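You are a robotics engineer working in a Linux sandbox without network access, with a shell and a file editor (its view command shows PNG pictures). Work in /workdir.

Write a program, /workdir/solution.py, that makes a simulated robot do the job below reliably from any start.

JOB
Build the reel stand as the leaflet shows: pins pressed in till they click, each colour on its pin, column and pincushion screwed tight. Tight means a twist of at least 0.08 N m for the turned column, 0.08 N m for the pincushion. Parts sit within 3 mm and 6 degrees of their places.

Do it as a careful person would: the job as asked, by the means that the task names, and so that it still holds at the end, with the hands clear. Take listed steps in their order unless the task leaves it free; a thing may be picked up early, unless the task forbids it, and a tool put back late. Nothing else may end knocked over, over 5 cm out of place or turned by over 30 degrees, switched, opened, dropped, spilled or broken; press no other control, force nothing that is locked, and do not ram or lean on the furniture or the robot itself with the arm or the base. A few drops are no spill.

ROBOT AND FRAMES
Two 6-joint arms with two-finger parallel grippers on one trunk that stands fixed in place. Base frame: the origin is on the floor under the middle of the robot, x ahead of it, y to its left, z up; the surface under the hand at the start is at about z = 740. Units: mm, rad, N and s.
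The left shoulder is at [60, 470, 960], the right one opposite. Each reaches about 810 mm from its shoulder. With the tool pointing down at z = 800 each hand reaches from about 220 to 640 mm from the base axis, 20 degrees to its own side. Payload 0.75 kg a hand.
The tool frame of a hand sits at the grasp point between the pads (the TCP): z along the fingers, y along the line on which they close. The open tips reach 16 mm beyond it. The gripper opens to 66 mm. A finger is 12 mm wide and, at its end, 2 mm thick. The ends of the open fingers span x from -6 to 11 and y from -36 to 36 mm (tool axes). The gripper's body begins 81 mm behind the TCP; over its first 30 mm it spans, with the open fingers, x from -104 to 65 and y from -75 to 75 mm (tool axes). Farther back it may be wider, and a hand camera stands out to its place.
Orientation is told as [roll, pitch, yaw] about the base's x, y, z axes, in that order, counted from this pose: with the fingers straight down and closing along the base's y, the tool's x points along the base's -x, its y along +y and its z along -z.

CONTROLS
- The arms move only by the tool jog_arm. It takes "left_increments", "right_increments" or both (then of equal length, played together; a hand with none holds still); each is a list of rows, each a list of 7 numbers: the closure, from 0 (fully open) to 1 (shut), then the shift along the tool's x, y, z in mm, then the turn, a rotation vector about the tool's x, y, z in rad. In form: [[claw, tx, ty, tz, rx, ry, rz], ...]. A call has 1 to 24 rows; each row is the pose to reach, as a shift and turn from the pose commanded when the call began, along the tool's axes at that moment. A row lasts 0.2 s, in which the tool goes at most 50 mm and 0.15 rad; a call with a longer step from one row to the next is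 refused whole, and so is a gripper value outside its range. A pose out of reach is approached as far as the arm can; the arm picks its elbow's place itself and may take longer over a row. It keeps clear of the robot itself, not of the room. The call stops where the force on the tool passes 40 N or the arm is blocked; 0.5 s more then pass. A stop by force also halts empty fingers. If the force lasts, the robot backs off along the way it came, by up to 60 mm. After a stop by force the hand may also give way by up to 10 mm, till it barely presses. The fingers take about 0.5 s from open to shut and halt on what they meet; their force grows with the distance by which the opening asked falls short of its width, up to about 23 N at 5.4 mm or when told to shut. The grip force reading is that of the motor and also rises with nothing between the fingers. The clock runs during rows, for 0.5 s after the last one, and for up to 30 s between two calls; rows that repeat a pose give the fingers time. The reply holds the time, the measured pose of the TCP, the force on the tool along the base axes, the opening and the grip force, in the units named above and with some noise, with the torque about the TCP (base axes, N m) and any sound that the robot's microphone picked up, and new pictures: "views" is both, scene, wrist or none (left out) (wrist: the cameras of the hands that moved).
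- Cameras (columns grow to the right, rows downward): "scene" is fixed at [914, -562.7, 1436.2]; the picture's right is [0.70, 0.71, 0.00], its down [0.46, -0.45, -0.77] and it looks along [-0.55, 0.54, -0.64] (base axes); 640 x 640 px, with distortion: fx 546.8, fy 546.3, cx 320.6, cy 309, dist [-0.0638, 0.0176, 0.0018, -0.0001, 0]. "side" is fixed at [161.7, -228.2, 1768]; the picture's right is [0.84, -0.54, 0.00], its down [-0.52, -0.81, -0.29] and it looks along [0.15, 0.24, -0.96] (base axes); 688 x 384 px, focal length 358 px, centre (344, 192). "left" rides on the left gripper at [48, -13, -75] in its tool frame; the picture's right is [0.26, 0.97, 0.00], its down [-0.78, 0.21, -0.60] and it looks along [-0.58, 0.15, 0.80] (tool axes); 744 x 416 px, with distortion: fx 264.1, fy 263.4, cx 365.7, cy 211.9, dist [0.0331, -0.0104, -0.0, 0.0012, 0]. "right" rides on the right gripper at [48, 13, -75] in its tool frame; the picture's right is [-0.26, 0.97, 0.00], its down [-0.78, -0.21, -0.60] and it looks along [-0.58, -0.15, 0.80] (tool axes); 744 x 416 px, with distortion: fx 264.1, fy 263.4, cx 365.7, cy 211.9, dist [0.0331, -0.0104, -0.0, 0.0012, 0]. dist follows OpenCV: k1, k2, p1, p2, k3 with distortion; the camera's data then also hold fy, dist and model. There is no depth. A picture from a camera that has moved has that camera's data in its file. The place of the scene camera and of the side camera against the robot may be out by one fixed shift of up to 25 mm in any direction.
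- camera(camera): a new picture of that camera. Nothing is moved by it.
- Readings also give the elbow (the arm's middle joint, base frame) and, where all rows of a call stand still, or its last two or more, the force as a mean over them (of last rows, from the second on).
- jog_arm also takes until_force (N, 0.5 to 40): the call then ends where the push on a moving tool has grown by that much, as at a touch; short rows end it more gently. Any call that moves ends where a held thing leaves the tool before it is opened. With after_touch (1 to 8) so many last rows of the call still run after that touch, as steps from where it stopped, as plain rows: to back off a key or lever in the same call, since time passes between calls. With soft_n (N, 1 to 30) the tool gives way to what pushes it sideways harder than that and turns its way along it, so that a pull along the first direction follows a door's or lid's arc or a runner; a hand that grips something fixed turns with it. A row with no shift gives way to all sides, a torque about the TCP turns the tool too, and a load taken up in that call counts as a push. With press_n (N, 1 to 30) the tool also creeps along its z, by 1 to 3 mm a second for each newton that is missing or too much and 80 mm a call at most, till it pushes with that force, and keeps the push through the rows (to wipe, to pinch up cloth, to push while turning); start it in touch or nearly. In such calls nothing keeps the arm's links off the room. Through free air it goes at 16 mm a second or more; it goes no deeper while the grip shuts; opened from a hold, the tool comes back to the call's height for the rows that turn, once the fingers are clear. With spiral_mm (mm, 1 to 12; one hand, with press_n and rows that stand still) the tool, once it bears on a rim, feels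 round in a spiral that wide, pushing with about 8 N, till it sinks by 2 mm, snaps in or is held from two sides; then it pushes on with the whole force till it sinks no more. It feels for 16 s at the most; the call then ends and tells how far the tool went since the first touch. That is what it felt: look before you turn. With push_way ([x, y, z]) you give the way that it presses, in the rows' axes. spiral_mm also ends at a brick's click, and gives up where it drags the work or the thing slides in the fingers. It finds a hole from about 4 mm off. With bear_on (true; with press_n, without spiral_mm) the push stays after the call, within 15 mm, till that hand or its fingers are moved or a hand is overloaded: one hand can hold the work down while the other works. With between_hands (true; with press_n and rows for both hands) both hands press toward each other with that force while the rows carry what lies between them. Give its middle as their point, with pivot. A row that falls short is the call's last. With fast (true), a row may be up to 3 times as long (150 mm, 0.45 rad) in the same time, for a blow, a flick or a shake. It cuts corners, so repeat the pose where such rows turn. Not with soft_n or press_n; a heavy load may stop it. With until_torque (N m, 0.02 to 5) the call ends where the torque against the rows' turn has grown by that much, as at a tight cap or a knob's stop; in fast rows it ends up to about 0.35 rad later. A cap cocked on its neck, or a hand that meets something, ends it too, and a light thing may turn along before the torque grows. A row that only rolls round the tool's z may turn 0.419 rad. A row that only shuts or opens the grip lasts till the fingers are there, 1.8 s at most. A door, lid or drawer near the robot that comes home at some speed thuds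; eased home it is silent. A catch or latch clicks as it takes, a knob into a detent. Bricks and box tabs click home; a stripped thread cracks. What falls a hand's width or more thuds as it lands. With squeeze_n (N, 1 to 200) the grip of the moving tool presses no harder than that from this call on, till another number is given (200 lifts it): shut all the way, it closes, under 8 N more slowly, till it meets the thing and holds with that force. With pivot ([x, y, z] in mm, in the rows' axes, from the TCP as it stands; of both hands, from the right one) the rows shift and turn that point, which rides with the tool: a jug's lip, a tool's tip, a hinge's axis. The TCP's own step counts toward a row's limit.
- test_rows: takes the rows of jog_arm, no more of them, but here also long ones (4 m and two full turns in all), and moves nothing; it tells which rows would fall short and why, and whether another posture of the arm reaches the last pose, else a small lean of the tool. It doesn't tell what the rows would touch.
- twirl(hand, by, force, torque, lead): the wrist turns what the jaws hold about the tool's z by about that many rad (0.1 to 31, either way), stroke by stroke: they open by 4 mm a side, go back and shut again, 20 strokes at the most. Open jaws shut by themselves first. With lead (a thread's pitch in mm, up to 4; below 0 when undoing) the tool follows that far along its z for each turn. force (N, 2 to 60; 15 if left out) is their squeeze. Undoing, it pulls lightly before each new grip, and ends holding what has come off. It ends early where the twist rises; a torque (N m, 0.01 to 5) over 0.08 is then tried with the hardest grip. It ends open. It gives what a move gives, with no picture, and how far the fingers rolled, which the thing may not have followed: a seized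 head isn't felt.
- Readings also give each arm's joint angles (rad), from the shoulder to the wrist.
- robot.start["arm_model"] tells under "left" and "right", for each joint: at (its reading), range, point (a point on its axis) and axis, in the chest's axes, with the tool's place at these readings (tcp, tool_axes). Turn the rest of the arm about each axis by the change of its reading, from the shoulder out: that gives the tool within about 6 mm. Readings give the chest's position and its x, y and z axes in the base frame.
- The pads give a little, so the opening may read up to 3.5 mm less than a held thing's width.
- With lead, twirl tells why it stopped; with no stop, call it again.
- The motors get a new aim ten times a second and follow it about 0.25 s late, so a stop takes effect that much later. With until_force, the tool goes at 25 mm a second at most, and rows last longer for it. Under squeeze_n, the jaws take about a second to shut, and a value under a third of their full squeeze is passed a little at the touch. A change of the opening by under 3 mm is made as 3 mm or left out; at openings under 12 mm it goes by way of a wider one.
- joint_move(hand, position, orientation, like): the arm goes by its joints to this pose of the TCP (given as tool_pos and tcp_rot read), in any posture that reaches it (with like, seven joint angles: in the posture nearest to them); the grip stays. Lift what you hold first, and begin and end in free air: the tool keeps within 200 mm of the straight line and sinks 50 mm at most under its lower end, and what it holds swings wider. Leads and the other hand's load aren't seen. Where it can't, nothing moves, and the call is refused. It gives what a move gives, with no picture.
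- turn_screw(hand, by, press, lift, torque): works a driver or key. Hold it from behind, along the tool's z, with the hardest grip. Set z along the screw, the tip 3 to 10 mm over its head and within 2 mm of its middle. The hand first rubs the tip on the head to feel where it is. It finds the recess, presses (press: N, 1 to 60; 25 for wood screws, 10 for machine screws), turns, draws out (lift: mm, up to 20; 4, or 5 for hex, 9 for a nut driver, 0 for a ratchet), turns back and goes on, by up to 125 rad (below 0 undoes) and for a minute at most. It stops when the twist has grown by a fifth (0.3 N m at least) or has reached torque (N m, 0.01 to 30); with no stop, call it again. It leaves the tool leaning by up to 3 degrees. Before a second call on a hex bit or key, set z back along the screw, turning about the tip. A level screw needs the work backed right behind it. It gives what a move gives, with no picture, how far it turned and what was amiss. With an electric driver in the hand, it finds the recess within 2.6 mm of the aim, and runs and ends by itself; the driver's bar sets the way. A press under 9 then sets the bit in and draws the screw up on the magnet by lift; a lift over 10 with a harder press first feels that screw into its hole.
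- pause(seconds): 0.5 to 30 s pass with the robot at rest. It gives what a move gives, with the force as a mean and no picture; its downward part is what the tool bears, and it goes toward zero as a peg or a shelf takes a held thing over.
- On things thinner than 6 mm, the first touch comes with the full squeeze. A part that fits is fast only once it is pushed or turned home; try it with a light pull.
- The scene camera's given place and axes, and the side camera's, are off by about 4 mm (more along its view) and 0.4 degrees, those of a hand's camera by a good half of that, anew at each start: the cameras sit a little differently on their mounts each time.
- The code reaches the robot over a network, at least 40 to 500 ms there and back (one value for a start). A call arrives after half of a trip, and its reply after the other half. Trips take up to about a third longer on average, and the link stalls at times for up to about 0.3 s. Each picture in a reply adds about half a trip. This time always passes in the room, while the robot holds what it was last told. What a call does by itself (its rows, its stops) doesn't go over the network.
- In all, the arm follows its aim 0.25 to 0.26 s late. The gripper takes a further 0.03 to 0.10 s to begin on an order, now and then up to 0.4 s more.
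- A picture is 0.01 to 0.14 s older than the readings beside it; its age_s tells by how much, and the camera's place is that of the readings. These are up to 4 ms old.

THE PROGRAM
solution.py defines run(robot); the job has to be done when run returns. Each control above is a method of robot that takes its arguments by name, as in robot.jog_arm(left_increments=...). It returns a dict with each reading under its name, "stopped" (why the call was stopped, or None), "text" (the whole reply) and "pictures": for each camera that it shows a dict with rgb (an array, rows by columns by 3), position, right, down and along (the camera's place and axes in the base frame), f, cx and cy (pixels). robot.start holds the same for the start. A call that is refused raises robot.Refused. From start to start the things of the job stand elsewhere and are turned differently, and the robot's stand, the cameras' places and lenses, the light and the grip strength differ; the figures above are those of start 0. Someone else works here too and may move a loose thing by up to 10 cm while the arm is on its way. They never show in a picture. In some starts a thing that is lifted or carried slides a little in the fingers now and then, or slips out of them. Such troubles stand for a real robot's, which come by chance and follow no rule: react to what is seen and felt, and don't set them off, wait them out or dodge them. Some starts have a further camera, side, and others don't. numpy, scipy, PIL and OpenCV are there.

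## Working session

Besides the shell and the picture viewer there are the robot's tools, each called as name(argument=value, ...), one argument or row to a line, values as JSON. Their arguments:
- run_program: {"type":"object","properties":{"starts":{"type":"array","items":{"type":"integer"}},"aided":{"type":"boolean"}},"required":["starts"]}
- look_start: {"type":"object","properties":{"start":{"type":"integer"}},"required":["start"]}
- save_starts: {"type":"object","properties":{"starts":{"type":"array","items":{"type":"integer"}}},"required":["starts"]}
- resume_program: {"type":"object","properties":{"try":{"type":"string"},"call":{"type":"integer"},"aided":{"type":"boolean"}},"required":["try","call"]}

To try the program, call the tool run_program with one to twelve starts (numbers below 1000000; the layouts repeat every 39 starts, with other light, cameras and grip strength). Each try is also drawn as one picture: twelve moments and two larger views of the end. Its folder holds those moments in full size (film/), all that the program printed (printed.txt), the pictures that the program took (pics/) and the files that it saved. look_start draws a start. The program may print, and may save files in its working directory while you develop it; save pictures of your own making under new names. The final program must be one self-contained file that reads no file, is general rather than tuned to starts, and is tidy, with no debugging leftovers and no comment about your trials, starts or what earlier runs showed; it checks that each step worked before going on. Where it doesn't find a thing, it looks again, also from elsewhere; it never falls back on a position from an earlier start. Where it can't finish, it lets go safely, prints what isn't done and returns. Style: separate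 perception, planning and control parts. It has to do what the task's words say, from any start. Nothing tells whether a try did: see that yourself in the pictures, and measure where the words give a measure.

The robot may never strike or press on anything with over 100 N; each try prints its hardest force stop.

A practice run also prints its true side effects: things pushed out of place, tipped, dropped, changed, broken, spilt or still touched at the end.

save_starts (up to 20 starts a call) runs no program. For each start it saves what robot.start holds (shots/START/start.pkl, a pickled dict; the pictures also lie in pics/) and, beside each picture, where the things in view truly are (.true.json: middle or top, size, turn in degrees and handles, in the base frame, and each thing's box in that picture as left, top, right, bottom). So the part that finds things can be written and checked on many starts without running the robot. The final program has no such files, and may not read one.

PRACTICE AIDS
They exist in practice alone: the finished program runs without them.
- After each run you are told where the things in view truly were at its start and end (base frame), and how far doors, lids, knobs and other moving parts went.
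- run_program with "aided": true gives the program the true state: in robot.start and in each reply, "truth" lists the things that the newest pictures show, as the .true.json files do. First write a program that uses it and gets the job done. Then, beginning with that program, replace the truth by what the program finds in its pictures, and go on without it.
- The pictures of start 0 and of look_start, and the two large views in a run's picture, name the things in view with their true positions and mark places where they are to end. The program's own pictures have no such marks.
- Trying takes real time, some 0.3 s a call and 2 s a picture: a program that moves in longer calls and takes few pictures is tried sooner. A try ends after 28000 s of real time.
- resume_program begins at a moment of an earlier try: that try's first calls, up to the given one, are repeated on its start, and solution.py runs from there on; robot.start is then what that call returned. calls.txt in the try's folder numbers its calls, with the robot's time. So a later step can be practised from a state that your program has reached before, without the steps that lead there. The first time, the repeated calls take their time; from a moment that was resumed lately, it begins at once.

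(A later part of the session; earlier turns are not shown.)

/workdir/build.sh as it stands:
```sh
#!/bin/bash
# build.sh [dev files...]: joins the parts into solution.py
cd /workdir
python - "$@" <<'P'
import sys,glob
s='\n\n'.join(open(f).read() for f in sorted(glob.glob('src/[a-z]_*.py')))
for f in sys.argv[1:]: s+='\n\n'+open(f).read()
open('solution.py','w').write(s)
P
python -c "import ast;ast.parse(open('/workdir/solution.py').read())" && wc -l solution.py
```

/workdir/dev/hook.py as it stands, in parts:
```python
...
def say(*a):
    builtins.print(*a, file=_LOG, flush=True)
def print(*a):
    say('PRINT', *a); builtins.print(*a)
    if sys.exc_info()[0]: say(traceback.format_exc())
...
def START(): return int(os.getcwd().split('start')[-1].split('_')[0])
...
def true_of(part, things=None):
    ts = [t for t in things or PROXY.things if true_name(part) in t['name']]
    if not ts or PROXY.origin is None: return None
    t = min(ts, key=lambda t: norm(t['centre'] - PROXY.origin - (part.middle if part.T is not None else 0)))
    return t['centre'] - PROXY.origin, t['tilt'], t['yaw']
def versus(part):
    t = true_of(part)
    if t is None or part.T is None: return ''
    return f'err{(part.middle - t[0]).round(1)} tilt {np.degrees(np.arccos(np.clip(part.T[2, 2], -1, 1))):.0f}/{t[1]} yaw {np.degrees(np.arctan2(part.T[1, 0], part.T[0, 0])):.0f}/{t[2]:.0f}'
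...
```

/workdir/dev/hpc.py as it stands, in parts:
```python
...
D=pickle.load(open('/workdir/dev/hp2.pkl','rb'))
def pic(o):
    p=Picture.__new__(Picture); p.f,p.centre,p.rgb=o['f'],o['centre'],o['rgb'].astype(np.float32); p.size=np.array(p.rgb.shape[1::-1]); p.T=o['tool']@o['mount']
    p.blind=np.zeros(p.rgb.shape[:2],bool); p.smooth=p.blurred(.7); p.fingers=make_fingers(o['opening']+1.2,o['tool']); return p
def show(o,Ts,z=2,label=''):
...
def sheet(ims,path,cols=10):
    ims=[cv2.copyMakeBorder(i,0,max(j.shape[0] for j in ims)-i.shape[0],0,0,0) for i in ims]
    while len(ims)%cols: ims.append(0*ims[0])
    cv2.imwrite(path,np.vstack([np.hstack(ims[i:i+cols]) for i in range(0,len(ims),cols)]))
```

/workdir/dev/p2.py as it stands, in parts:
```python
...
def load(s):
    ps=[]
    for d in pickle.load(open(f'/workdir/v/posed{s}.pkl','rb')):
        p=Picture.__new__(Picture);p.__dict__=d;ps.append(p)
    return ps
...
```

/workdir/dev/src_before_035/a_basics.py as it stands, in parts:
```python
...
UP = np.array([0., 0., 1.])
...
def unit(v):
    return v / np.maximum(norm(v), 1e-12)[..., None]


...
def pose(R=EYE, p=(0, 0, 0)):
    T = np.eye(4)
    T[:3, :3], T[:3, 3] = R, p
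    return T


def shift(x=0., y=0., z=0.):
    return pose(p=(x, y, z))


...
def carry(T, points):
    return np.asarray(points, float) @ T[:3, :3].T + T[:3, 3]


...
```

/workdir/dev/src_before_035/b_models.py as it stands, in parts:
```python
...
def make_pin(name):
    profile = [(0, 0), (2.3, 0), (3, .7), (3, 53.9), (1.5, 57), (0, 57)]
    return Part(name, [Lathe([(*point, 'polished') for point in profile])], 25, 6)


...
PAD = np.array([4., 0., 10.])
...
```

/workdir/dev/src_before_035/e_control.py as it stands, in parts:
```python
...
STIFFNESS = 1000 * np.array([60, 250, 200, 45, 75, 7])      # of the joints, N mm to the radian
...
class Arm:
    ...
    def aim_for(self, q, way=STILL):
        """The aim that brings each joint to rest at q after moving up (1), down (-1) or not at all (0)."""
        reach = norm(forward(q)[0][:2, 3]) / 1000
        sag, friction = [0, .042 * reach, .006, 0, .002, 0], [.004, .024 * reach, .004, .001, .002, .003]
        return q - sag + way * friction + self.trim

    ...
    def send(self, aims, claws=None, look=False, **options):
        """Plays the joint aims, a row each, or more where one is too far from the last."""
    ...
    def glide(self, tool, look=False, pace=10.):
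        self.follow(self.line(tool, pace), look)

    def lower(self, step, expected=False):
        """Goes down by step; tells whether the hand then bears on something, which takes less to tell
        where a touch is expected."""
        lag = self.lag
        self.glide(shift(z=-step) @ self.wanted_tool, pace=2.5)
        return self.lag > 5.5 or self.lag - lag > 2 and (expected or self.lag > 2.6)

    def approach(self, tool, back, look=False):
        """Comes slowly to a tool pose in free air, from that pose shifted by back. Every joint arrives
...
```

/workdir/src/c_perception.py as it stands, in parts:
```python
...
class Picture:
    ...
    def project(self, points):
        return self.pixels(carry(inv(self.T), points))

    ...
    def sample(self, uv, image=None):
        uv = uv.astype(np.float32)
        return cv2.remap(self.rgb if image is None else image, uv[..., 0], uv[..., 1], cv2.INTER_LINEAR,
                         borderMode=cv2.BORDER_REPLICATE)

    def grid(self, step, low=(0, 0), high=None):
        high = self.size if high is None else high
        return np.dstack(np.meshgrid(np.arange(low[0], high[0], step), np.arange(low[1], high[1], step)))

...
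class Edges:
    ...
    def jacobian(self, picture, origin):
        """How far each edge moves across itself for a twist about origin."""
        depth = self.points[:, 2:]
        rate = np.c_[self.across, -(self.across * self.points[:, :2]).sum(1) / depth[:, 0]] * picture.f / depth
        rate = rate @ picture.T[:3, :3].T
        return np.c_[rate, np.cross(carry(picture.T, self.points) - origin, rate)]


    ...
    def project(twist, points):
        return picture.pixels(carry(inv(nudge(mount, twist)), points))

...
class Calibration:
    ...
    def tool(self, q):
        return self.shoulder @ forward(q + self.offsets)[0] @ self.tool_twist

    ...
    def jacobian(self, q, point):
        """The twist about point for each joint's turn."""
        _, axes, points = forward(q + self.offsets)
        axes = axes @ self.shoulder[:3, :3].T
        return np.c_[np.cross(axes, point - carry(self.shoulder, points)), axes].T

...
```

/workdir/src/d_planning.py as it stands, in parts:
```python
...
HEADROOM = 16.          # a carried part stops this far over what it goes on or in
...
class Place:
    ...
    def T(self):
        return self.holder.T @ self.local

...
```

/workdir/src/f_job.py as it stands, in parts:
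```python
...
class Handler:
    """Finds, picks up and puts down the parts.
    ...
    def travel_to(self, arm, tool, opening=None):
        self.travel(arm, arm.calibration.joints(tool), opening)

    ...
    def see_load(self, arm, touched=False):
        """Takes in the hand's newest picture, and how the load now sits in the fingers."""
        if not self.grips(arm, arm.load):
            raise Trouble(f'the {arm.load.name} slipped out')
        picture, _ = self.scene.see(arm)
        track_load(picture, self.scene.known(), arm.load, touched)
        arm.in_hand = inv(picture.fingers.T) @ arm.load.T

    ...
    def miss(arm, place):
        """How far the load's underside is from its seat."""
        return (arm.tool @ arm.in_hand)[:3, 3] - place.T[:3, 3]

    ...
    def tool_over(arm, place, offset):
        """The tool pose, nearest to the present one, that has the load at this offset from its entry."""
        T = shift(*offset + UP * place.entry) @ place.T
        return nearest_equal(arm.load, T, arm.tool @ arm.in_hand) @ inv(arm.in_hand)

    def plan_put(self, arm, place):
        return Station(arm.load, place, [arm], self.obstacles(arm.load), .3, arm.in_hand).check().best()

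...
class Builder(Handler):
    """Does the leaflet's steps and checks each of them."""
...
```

View /workdir/v/a.png

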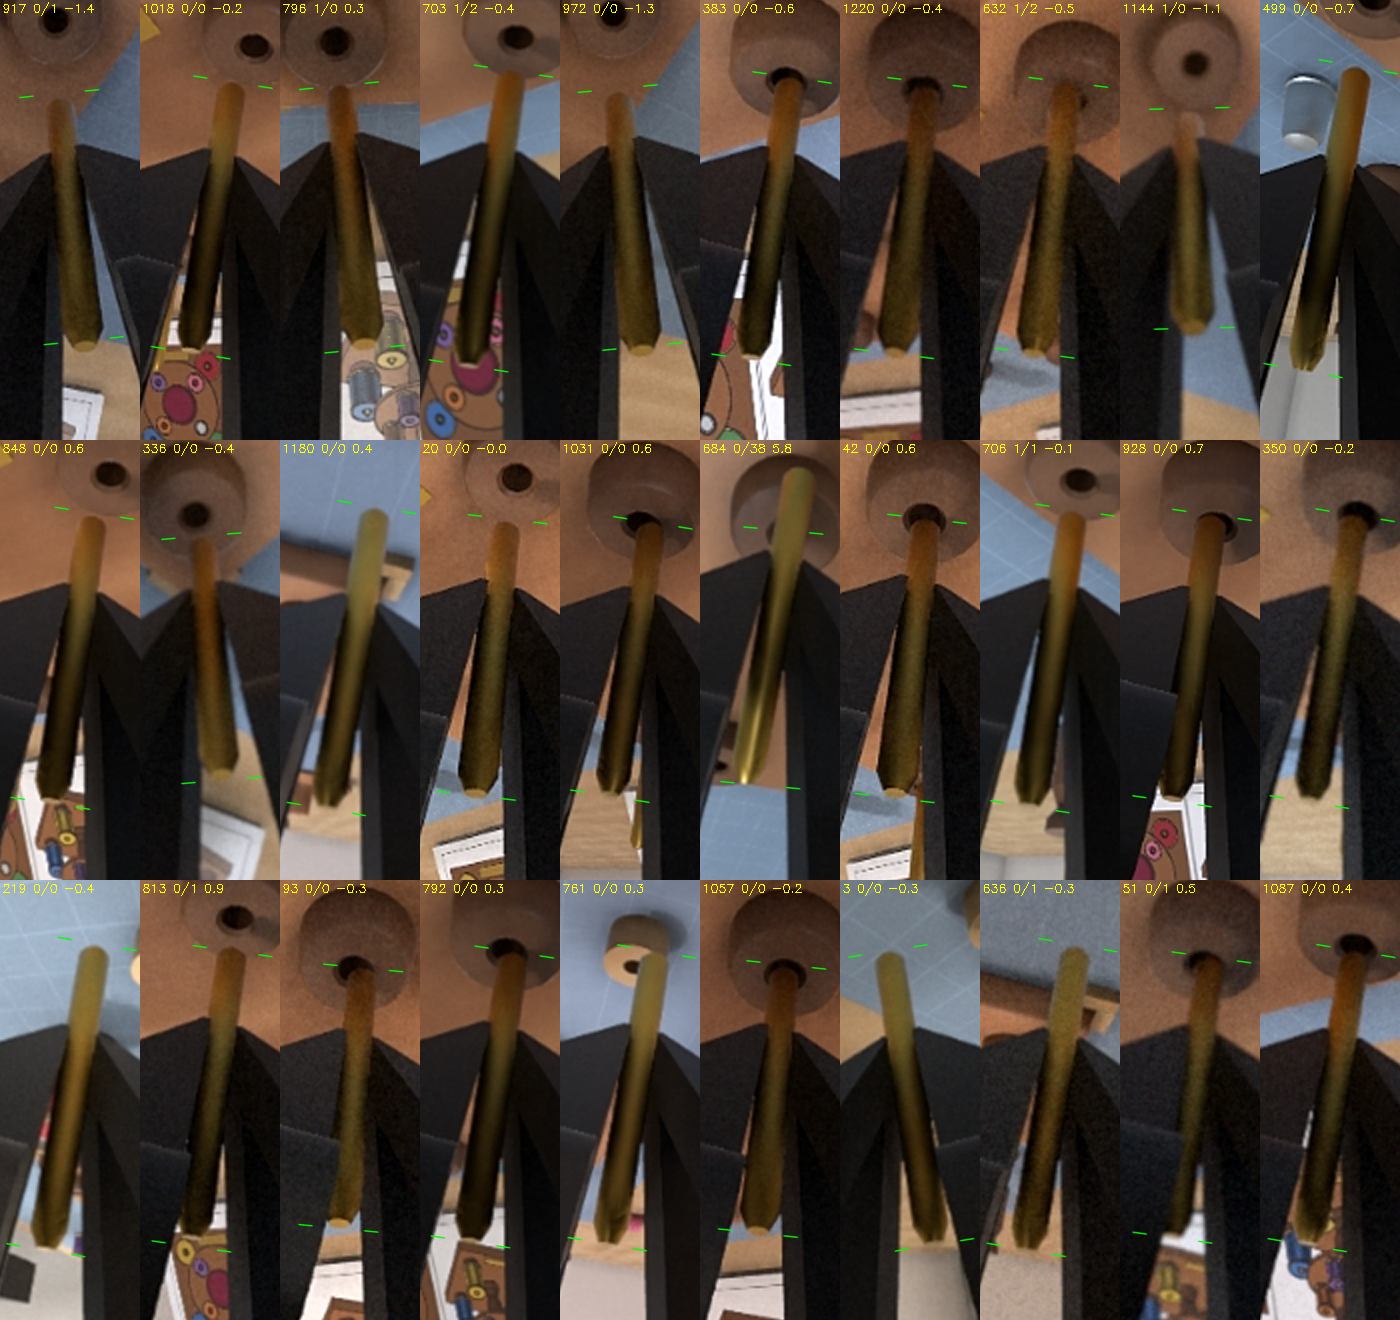

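```bash
cd /workdir; cat > dev/tp.py <<'EOF'
P=dict(w=1.3,cap=(.25,.6),jump=.35,ws=.03,wa=1.5,span=1.35,sig=.8)
def track_pin(picture, pin, debug=False):
    pad, across = carry(picture.fingers.T, PAD), picture.fingers.T[:3, 1]
    slides, sways = (grid.reshape(-1, 1) for grid in np.meshgrid(np.arange(-20, 100) * .25, np.arange(-70, 71) * .01))
    turns, pads = Rotation.from_rotvec(sways * across), pad + slides * unit(across * across[2] - UP)
    logs = np.log(cv2.GaussianBlur(np.maximum(picture.rgb, 0), (0, 0), P['sig']) + 10)
    score, parts = 0, []
    for height, image, cap in ((0, logs[..., 1] - logs[..., 2], P['cap'][0]), (pin.height, -logs[..., 2], P['cap'][1])):
        end = carry(pin.T, UP * height)
        a = np.arange(24) * np.pi / 12
        ring = np.array([(r * np.cos(b), r * np.sin(b), z) for r, z in pin.solids[0].profile if abs(z - height) < 5 for b in a])
        uv = picture.project(carry(pin.T, ring)) - picture.project(end)
        angles = np.arctan2(*(picture.project(end) - picture.project(pin.middle))[::-1]) + np.linspace(-P['span'], P['span'], 11)
        normals = np.c_[np.cos(angles), np.sin(angles)]
        rim = picture.project(pads + turns.apply(end - pad))[:, None] + uv[(uv @ normals.T).argmax(0)]
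        step = picture.sample(rim - P['w'] * normals, image) - picture.sample(rim + P['w'] * normals, image)
        parts.append(np.tanh(step / cap).mean(1)); score = score + parts[-1]
    change = np.hypot(slides[:, 0] / 2, sways[:, 0] / .08)
    total = score - P['jump'] * change ** 2 / (1 + change ** 2) - .01 * change
    best = total.argmax()
    pin.T = shift(*pads[best]) @ pose(turns[best].as_matrix()) @ shift(*-pad) @ pin.T
    return slides[best, 0], sways[best, 0], parts[0][best], parts[1][best], score[change.argmin()]
EOF
cat > dev/hp4.py <<'EOF'
exec(open('/workdir/dev/hpc.py').read()); exec(open('/workdir/dev/tp.py').read())
for a in sys.argv[1:]: exec(a)
pin=make_pin('p'); R=[]; t0=time.time()
for i,o in enumerate(D):
    p=pic(o); pin.T=o['tool']@o['in_hand']; m0=pin.middle; T0=pin.T
    r=track_pin(p,pin); o['T']=pin.T
    R.append((*r,o['err'][2]+(pin.middle-m0)[2],np.degrees(np.arccos(min(pin.T[2,2],1))),o['true'],o['err'][2],o['tilt']))
R=np.array(R); np.set_printoptions(precision=2); print(time.time()-t0)
pickle.dump((R,[o['T'] for o in D]),open('/workdir/dev/hp4.pkl','wb'))
calm=(abs(R[:,8])<.8)&(R[:,7]<=1)
print('calm',calm.sum(),'slide',np.percentile(R[calm,0],(1,10,50,90,99)),'sway deg',np.degrees(np.percentile(R[calm,1],(1,10,50,90,99))))
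print('z err before',np.percentile(R[:,8],(1,10,50,90,99)),'after',np.percentile(R[:,5],(1,10,50,90,99)))
print('tilt err before',np.percentile(R[:,9]-R[:,7],(1,10,50,90,99)),'after',np.percentile(R[:,6]-R[:,7],(1,10,50,90,99)))
print('tip',np.percentile(R[:,2],(1,10,50,90)),'top',np.percentile(R[:,3],(1,10,50,90)))
bad=np.flatnonzero((abs(R[:,5])>1.6)|(abs(R[:,6]-R[:,7])>3)); print(len(bad))
for i in bad[:40]: print(i,D[i]['run'],D[i]['n'],R[i])
sheet([show(D[i],[D[i]['tool']@D[i]['in_hand'],D[i]['T']],label=f"{i} {R[i,6]:.0f}/{D[i]['true']} {R[i,5]:.1f}") for i in bad[:30]],'/workdir/v/a.png')
EOF
python dev/hp4.py
```

```text
26.734628200531006
calm 931 slide [-1.25 -0.25  0.25  0.5   1.25] sway deg [-4.58 -2.86 -1.72  0.    2.29]
z err before [-1.7  -0.6   0.1   0.8   5.83] after [-2.91 -0.91 -0.17  0.54  3.08]
tilt err before [-36.29  -2.     0.     0.     1.  ] after [-11.37  -1.52   0.99   2.7    3.99]
tip [0.04 0.33 0.7  0.86] top [0.25 0.45 0.77 0.94]
139
1 021_start197 21 [-0.25 -0.06  0.7   0.7   0.39  0.07  3.68  0.   -0.1   0.  ]
21 021_start198 22 [-0.25 -0.06  0.67  0.79  1.23  1.02  3.36  0.    0.8   0.  ]
22 021_start198 36 [-0.5   0.02  0.06  0.72  0.54 -1.7   0.99  1.   -2.2   0.  ]
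38 021_start198 125 [0.   0.   0.28 0.54 0.82 1.1  0.82 8.   1.1  1.  ]
39 021_start198 126 [0.   0.   0.32 0.47 0.79 1.   0.21 7.   1.   0.  ]
40 021_start198 151 [ 0.5  -0.03  0.65  0.84  1.17 -1.8   1.75  0.   -1.3   0.  ]
45 021_start199 26 [ 0.   -0.06  0.71  0.73  0.81 -0.42  3.51  0.   -0.4   0.  ]
46 021_start199 27 [ 0.25 -0.05  0.7   0.68  0.45  2.94  2.39  1.    3.2   0.  ]
48 021_start199 35 [ 0.25 -0.06  0.74  0.72  0.47 -0.27  3.36  0.    0.    0.  ]
49 021_start199 36 [ 0.   -0.06  0.75  0.73  0.58  0.18  3.78  0.    0.2   0.  ]
55 021_start199 86 [ 0.   -0.06  0.7   0.72  0.79  0.14  3.56  0.    0.2   0.  ]
63 021_start199 139 [ 0.25 -0.06  0.7   0.76  0.69 -0.87  3.54  0.   -0.6   0.  ]
72 021_start200 20 [ 0.   -0.06  0.68  0.61  0.81 -0.21  3.61  0.   -0.1   0.  ]
83 021_start200 67 [-1.    0.06  0.33  0.53  0.51  1.18  3.12  0.    0.2   0.  ]
85 021_start200 93 [ 0.75 -0.06  0.84  0.54  0.77 -1.21  3.19  0.   -0.4   0.  ]
91 021_start200 133 [ 0.25 -0.05  0.69  0.61  1.07  0.43  3.15  0.    0.7   0.  ]
94 021_start200 154 [-0.25  0.03 -0.01  0.68  0.27 -1.65  2.06  0.   -1.9   1.  ]
96 021_start200 156 [ 2.5   0.06  0.41  0.35  0.07 -1.6   3.38  0.    0.9   0.  ]
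98 021_start200 164 [ 7.    0.16  0.45  0.36  0.26 -6.44  8.7   1.    0.6   1.  ]
100 021_start200 193 [ 2.5   0.09  0.54  0.59  0.48 -2.61  5.91  1.   -0.1   1.  ]
104 021_start202 20 [ 0.75  0.    0.74  0.75  1.25 -0.55  0.13  4.    0.2   0.  ]
105 021_start202 21 [0.5  0.   0.54 0.78 1.23 0.1  0.56 4.   0.6  1.  ]
106 021_start202 22 [0.5  0.   0.57 0.75 1.23 0.6  0.14 4.   1.1  0.  ]
107 021_start202 36 [ 0.75  0.07  0.09  0.68  0.3  -1.36  3.83  0.   -0.7   0.  ]
115 021_start202 98 [ 0.25 -0.06  0.77  0.66  1.09 -0.22  3.56  0.    0.1   1.  ]
133 021_start203 73 [-0.25 -0.06  0.62  0.79  1.11 -0.24  3.27  0.   -0.5   0.  ]
135 021_start203 79 [-0.25 -0.07  0.62  0.82  1.1   0.66  3.89  0.    0.4   0.  ]
151 021_start207 111 [ 1.5   0.07  0.11  0.47  0.1  -1.23  4.58  1.    0.3   1.  ]
152 021_start207 112 [ 2.5   0.09  0.19  0.47  0.24 -1.56  5.2   2.    1.    0.  ]
155 021_start212 20 [-0.25 -0.05  0.63  0.72  0.92  0.5   3.25  0.    0.3   0.  ]
161 021_start212 64 [-0.25 -0.05  0.84  0.92  1.18  0.38  3.02  0.    0.1   0.  ]
178 021_start212 170 [ 0.25 -0.05  0.85  0.84  1.43 -0.17  3.19  0.    0.1   0.  ]
191 021_start215 53 [ 0.75 -0.08  0.82  0.85  0.88 -0.72  4.51  0.    0.    0.  ]
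199 021_start215 106 [ 2.   -0.01  0.22  0.44  0.46 -2.09  0.03  1.   -0.1   1.  ]
219 021_start216 114 [ 0.25 -0.05  0.78  0.9   1.22 -0.67  3.04  0.   -0.4   0.  ]
246 021_start221 149 [ 0.25  0.01  0.56  0.55  1.05 -0.55  0.7   4.   -0.3   0.  ]
248 021_start221 156 [ 1.5   0.06  0.58  0.77  0.98 -0.33  3.8   8.    1.2   0.  ]
254 021_start233 21 [-1.   -0.02  0.5   0.52  0.59  1.88  0.9   0.    0.9   0.  ]
273 021_start233 141 [ 0.   -0.05  0.52  0.52  0.52  0.4   3.15  0.    0.4   0.  ]
279 022_start247 22 [ 0.25 -0.05  0.76  0.86  0.61 -0.19  3.05  0.    0.1   0.  ]
```

View /workdir/v/a.png

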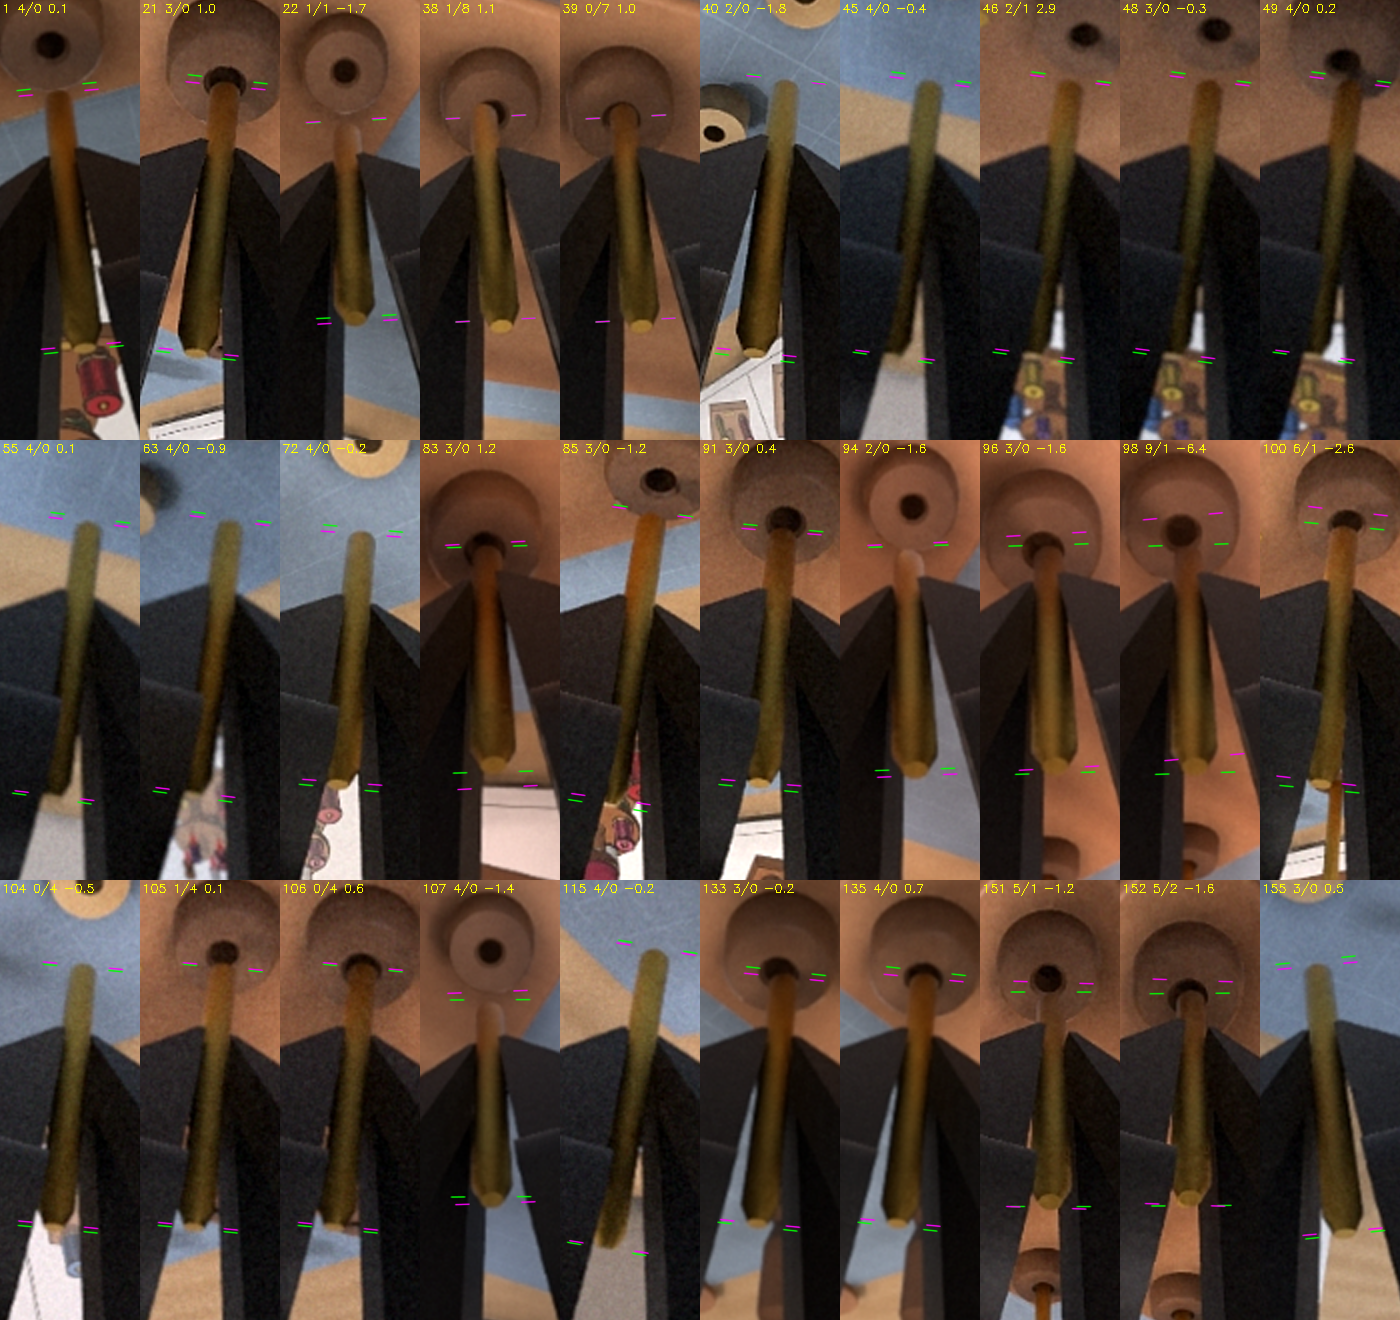

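```bash
cd /workdir; cat > dev/wg1.py <<'EOF'
TIME_CAP = 520
def jiggle(arm, point, variant, stage):
    J = arm.calibration.jacobian(arm.q, point)[:3]
    a = np.arange(1, 17) * np.pi / 4; env = np.minimum(1, np.minimum(np.arange(1, 17), np.arange(15, -1, -1)) / 2)[:, None]
    y = unit(arm.tool[:3, 1] * (1, 1, 0)); x = np.cross(y, UP)
    fx, fy = [(2, 2), (3.5, 3.5), (5, 5)][stage] if variant < 2 else [(1, 3), (1.5, 5), (2, 7)][stage]
    side = env * (np.outer(fx * np.cos(a), x) + np.outer(fy * np.sin(a), y))
    if variant == 1: aims = arm.aim + side @ J / STIFFNESS
    else: aims = arm.aim_for(arm.touch) + (side - 6 * UP) @ J / STIFFNESS
    arm.send(list(aims))
COUNT = [0]; RNG = np.random.default_rng(5)
_put = Handler.put
def put(b, arm, place):
    if not arm.load.slim: return _put(b, arm, place)
    hold = b.plan_put(arm, place); b.travel_to(arm, shift(z=place.depth + HEADROOM) @ hold.tool); b.see_load(arm)
    rng = np.random.default_rng(START() + 1000 * COUNT[0])
    for trial in range(7):
        offset = np.r_[rng.normal(0, .6, 2), 0]
        for k in range(2):
            arm.approach(b.tool_over(arm, place, offset + 3 * UP), 13 * UP, look=k == 0)
            if k == 0: b.see_load(arm)
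        while True:
            before = b.miss(arm, place); borne = arm.lower(3); m = b.miss(arm, place)
            if borne or m[2] < place.entry - 2.5: break
        y = unit(arm.tool[:3, 1] * (1, 1, 0)); x = np.cross(y, UP); loc = lambda m: np.array([m @ x, m @ y, m[2]]).round(1)
        o = f'WG {arm.name[0]} pitch {np.degrees(np.arcsin(-arm.tool[2, 0])):.0f} grip {arm.squeeze:.0f} before{loc(before)} at{loc(m)} lag {arm.lag:.1f}'
        if m[2] >= place.entry - 2.5:
            variant = (COUNT[0] + START()) % 3; COUNT[0] += 1; arm.touch = arm.q; o += f' V{variant}'
            for stage in range(3):
                jiggle(arm, (arm.tool @ arm.in_hand)[:3, 3], variant, stage); m2 = b.miss(arm, place); o += f' {loc(m2)}'
                if m2[2] < place.entry - 1.3: o += f' IN{stage}'; break
            else: o += ' OUT'
            arm.wanted = arm.q
        else: o += ' DIRECT'
        arm.glide(b.tool_over(arm, place, HEADROOM * UP), look=True, pace=6)
        b.see_load(arm, touched=True)
        say(o, 'then', versus(arm.load))
        if true_of(arm.load)[1] > 5: break
    return _put(b, arm, place)
Handler.put = put
Builder.push_in_grip = lambda b, pin, socket, covers: b.done.add(socket.name)
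EOF
./build.sh dev/hook.py dev/wg1.py
```

```text
2541 solution.py
```

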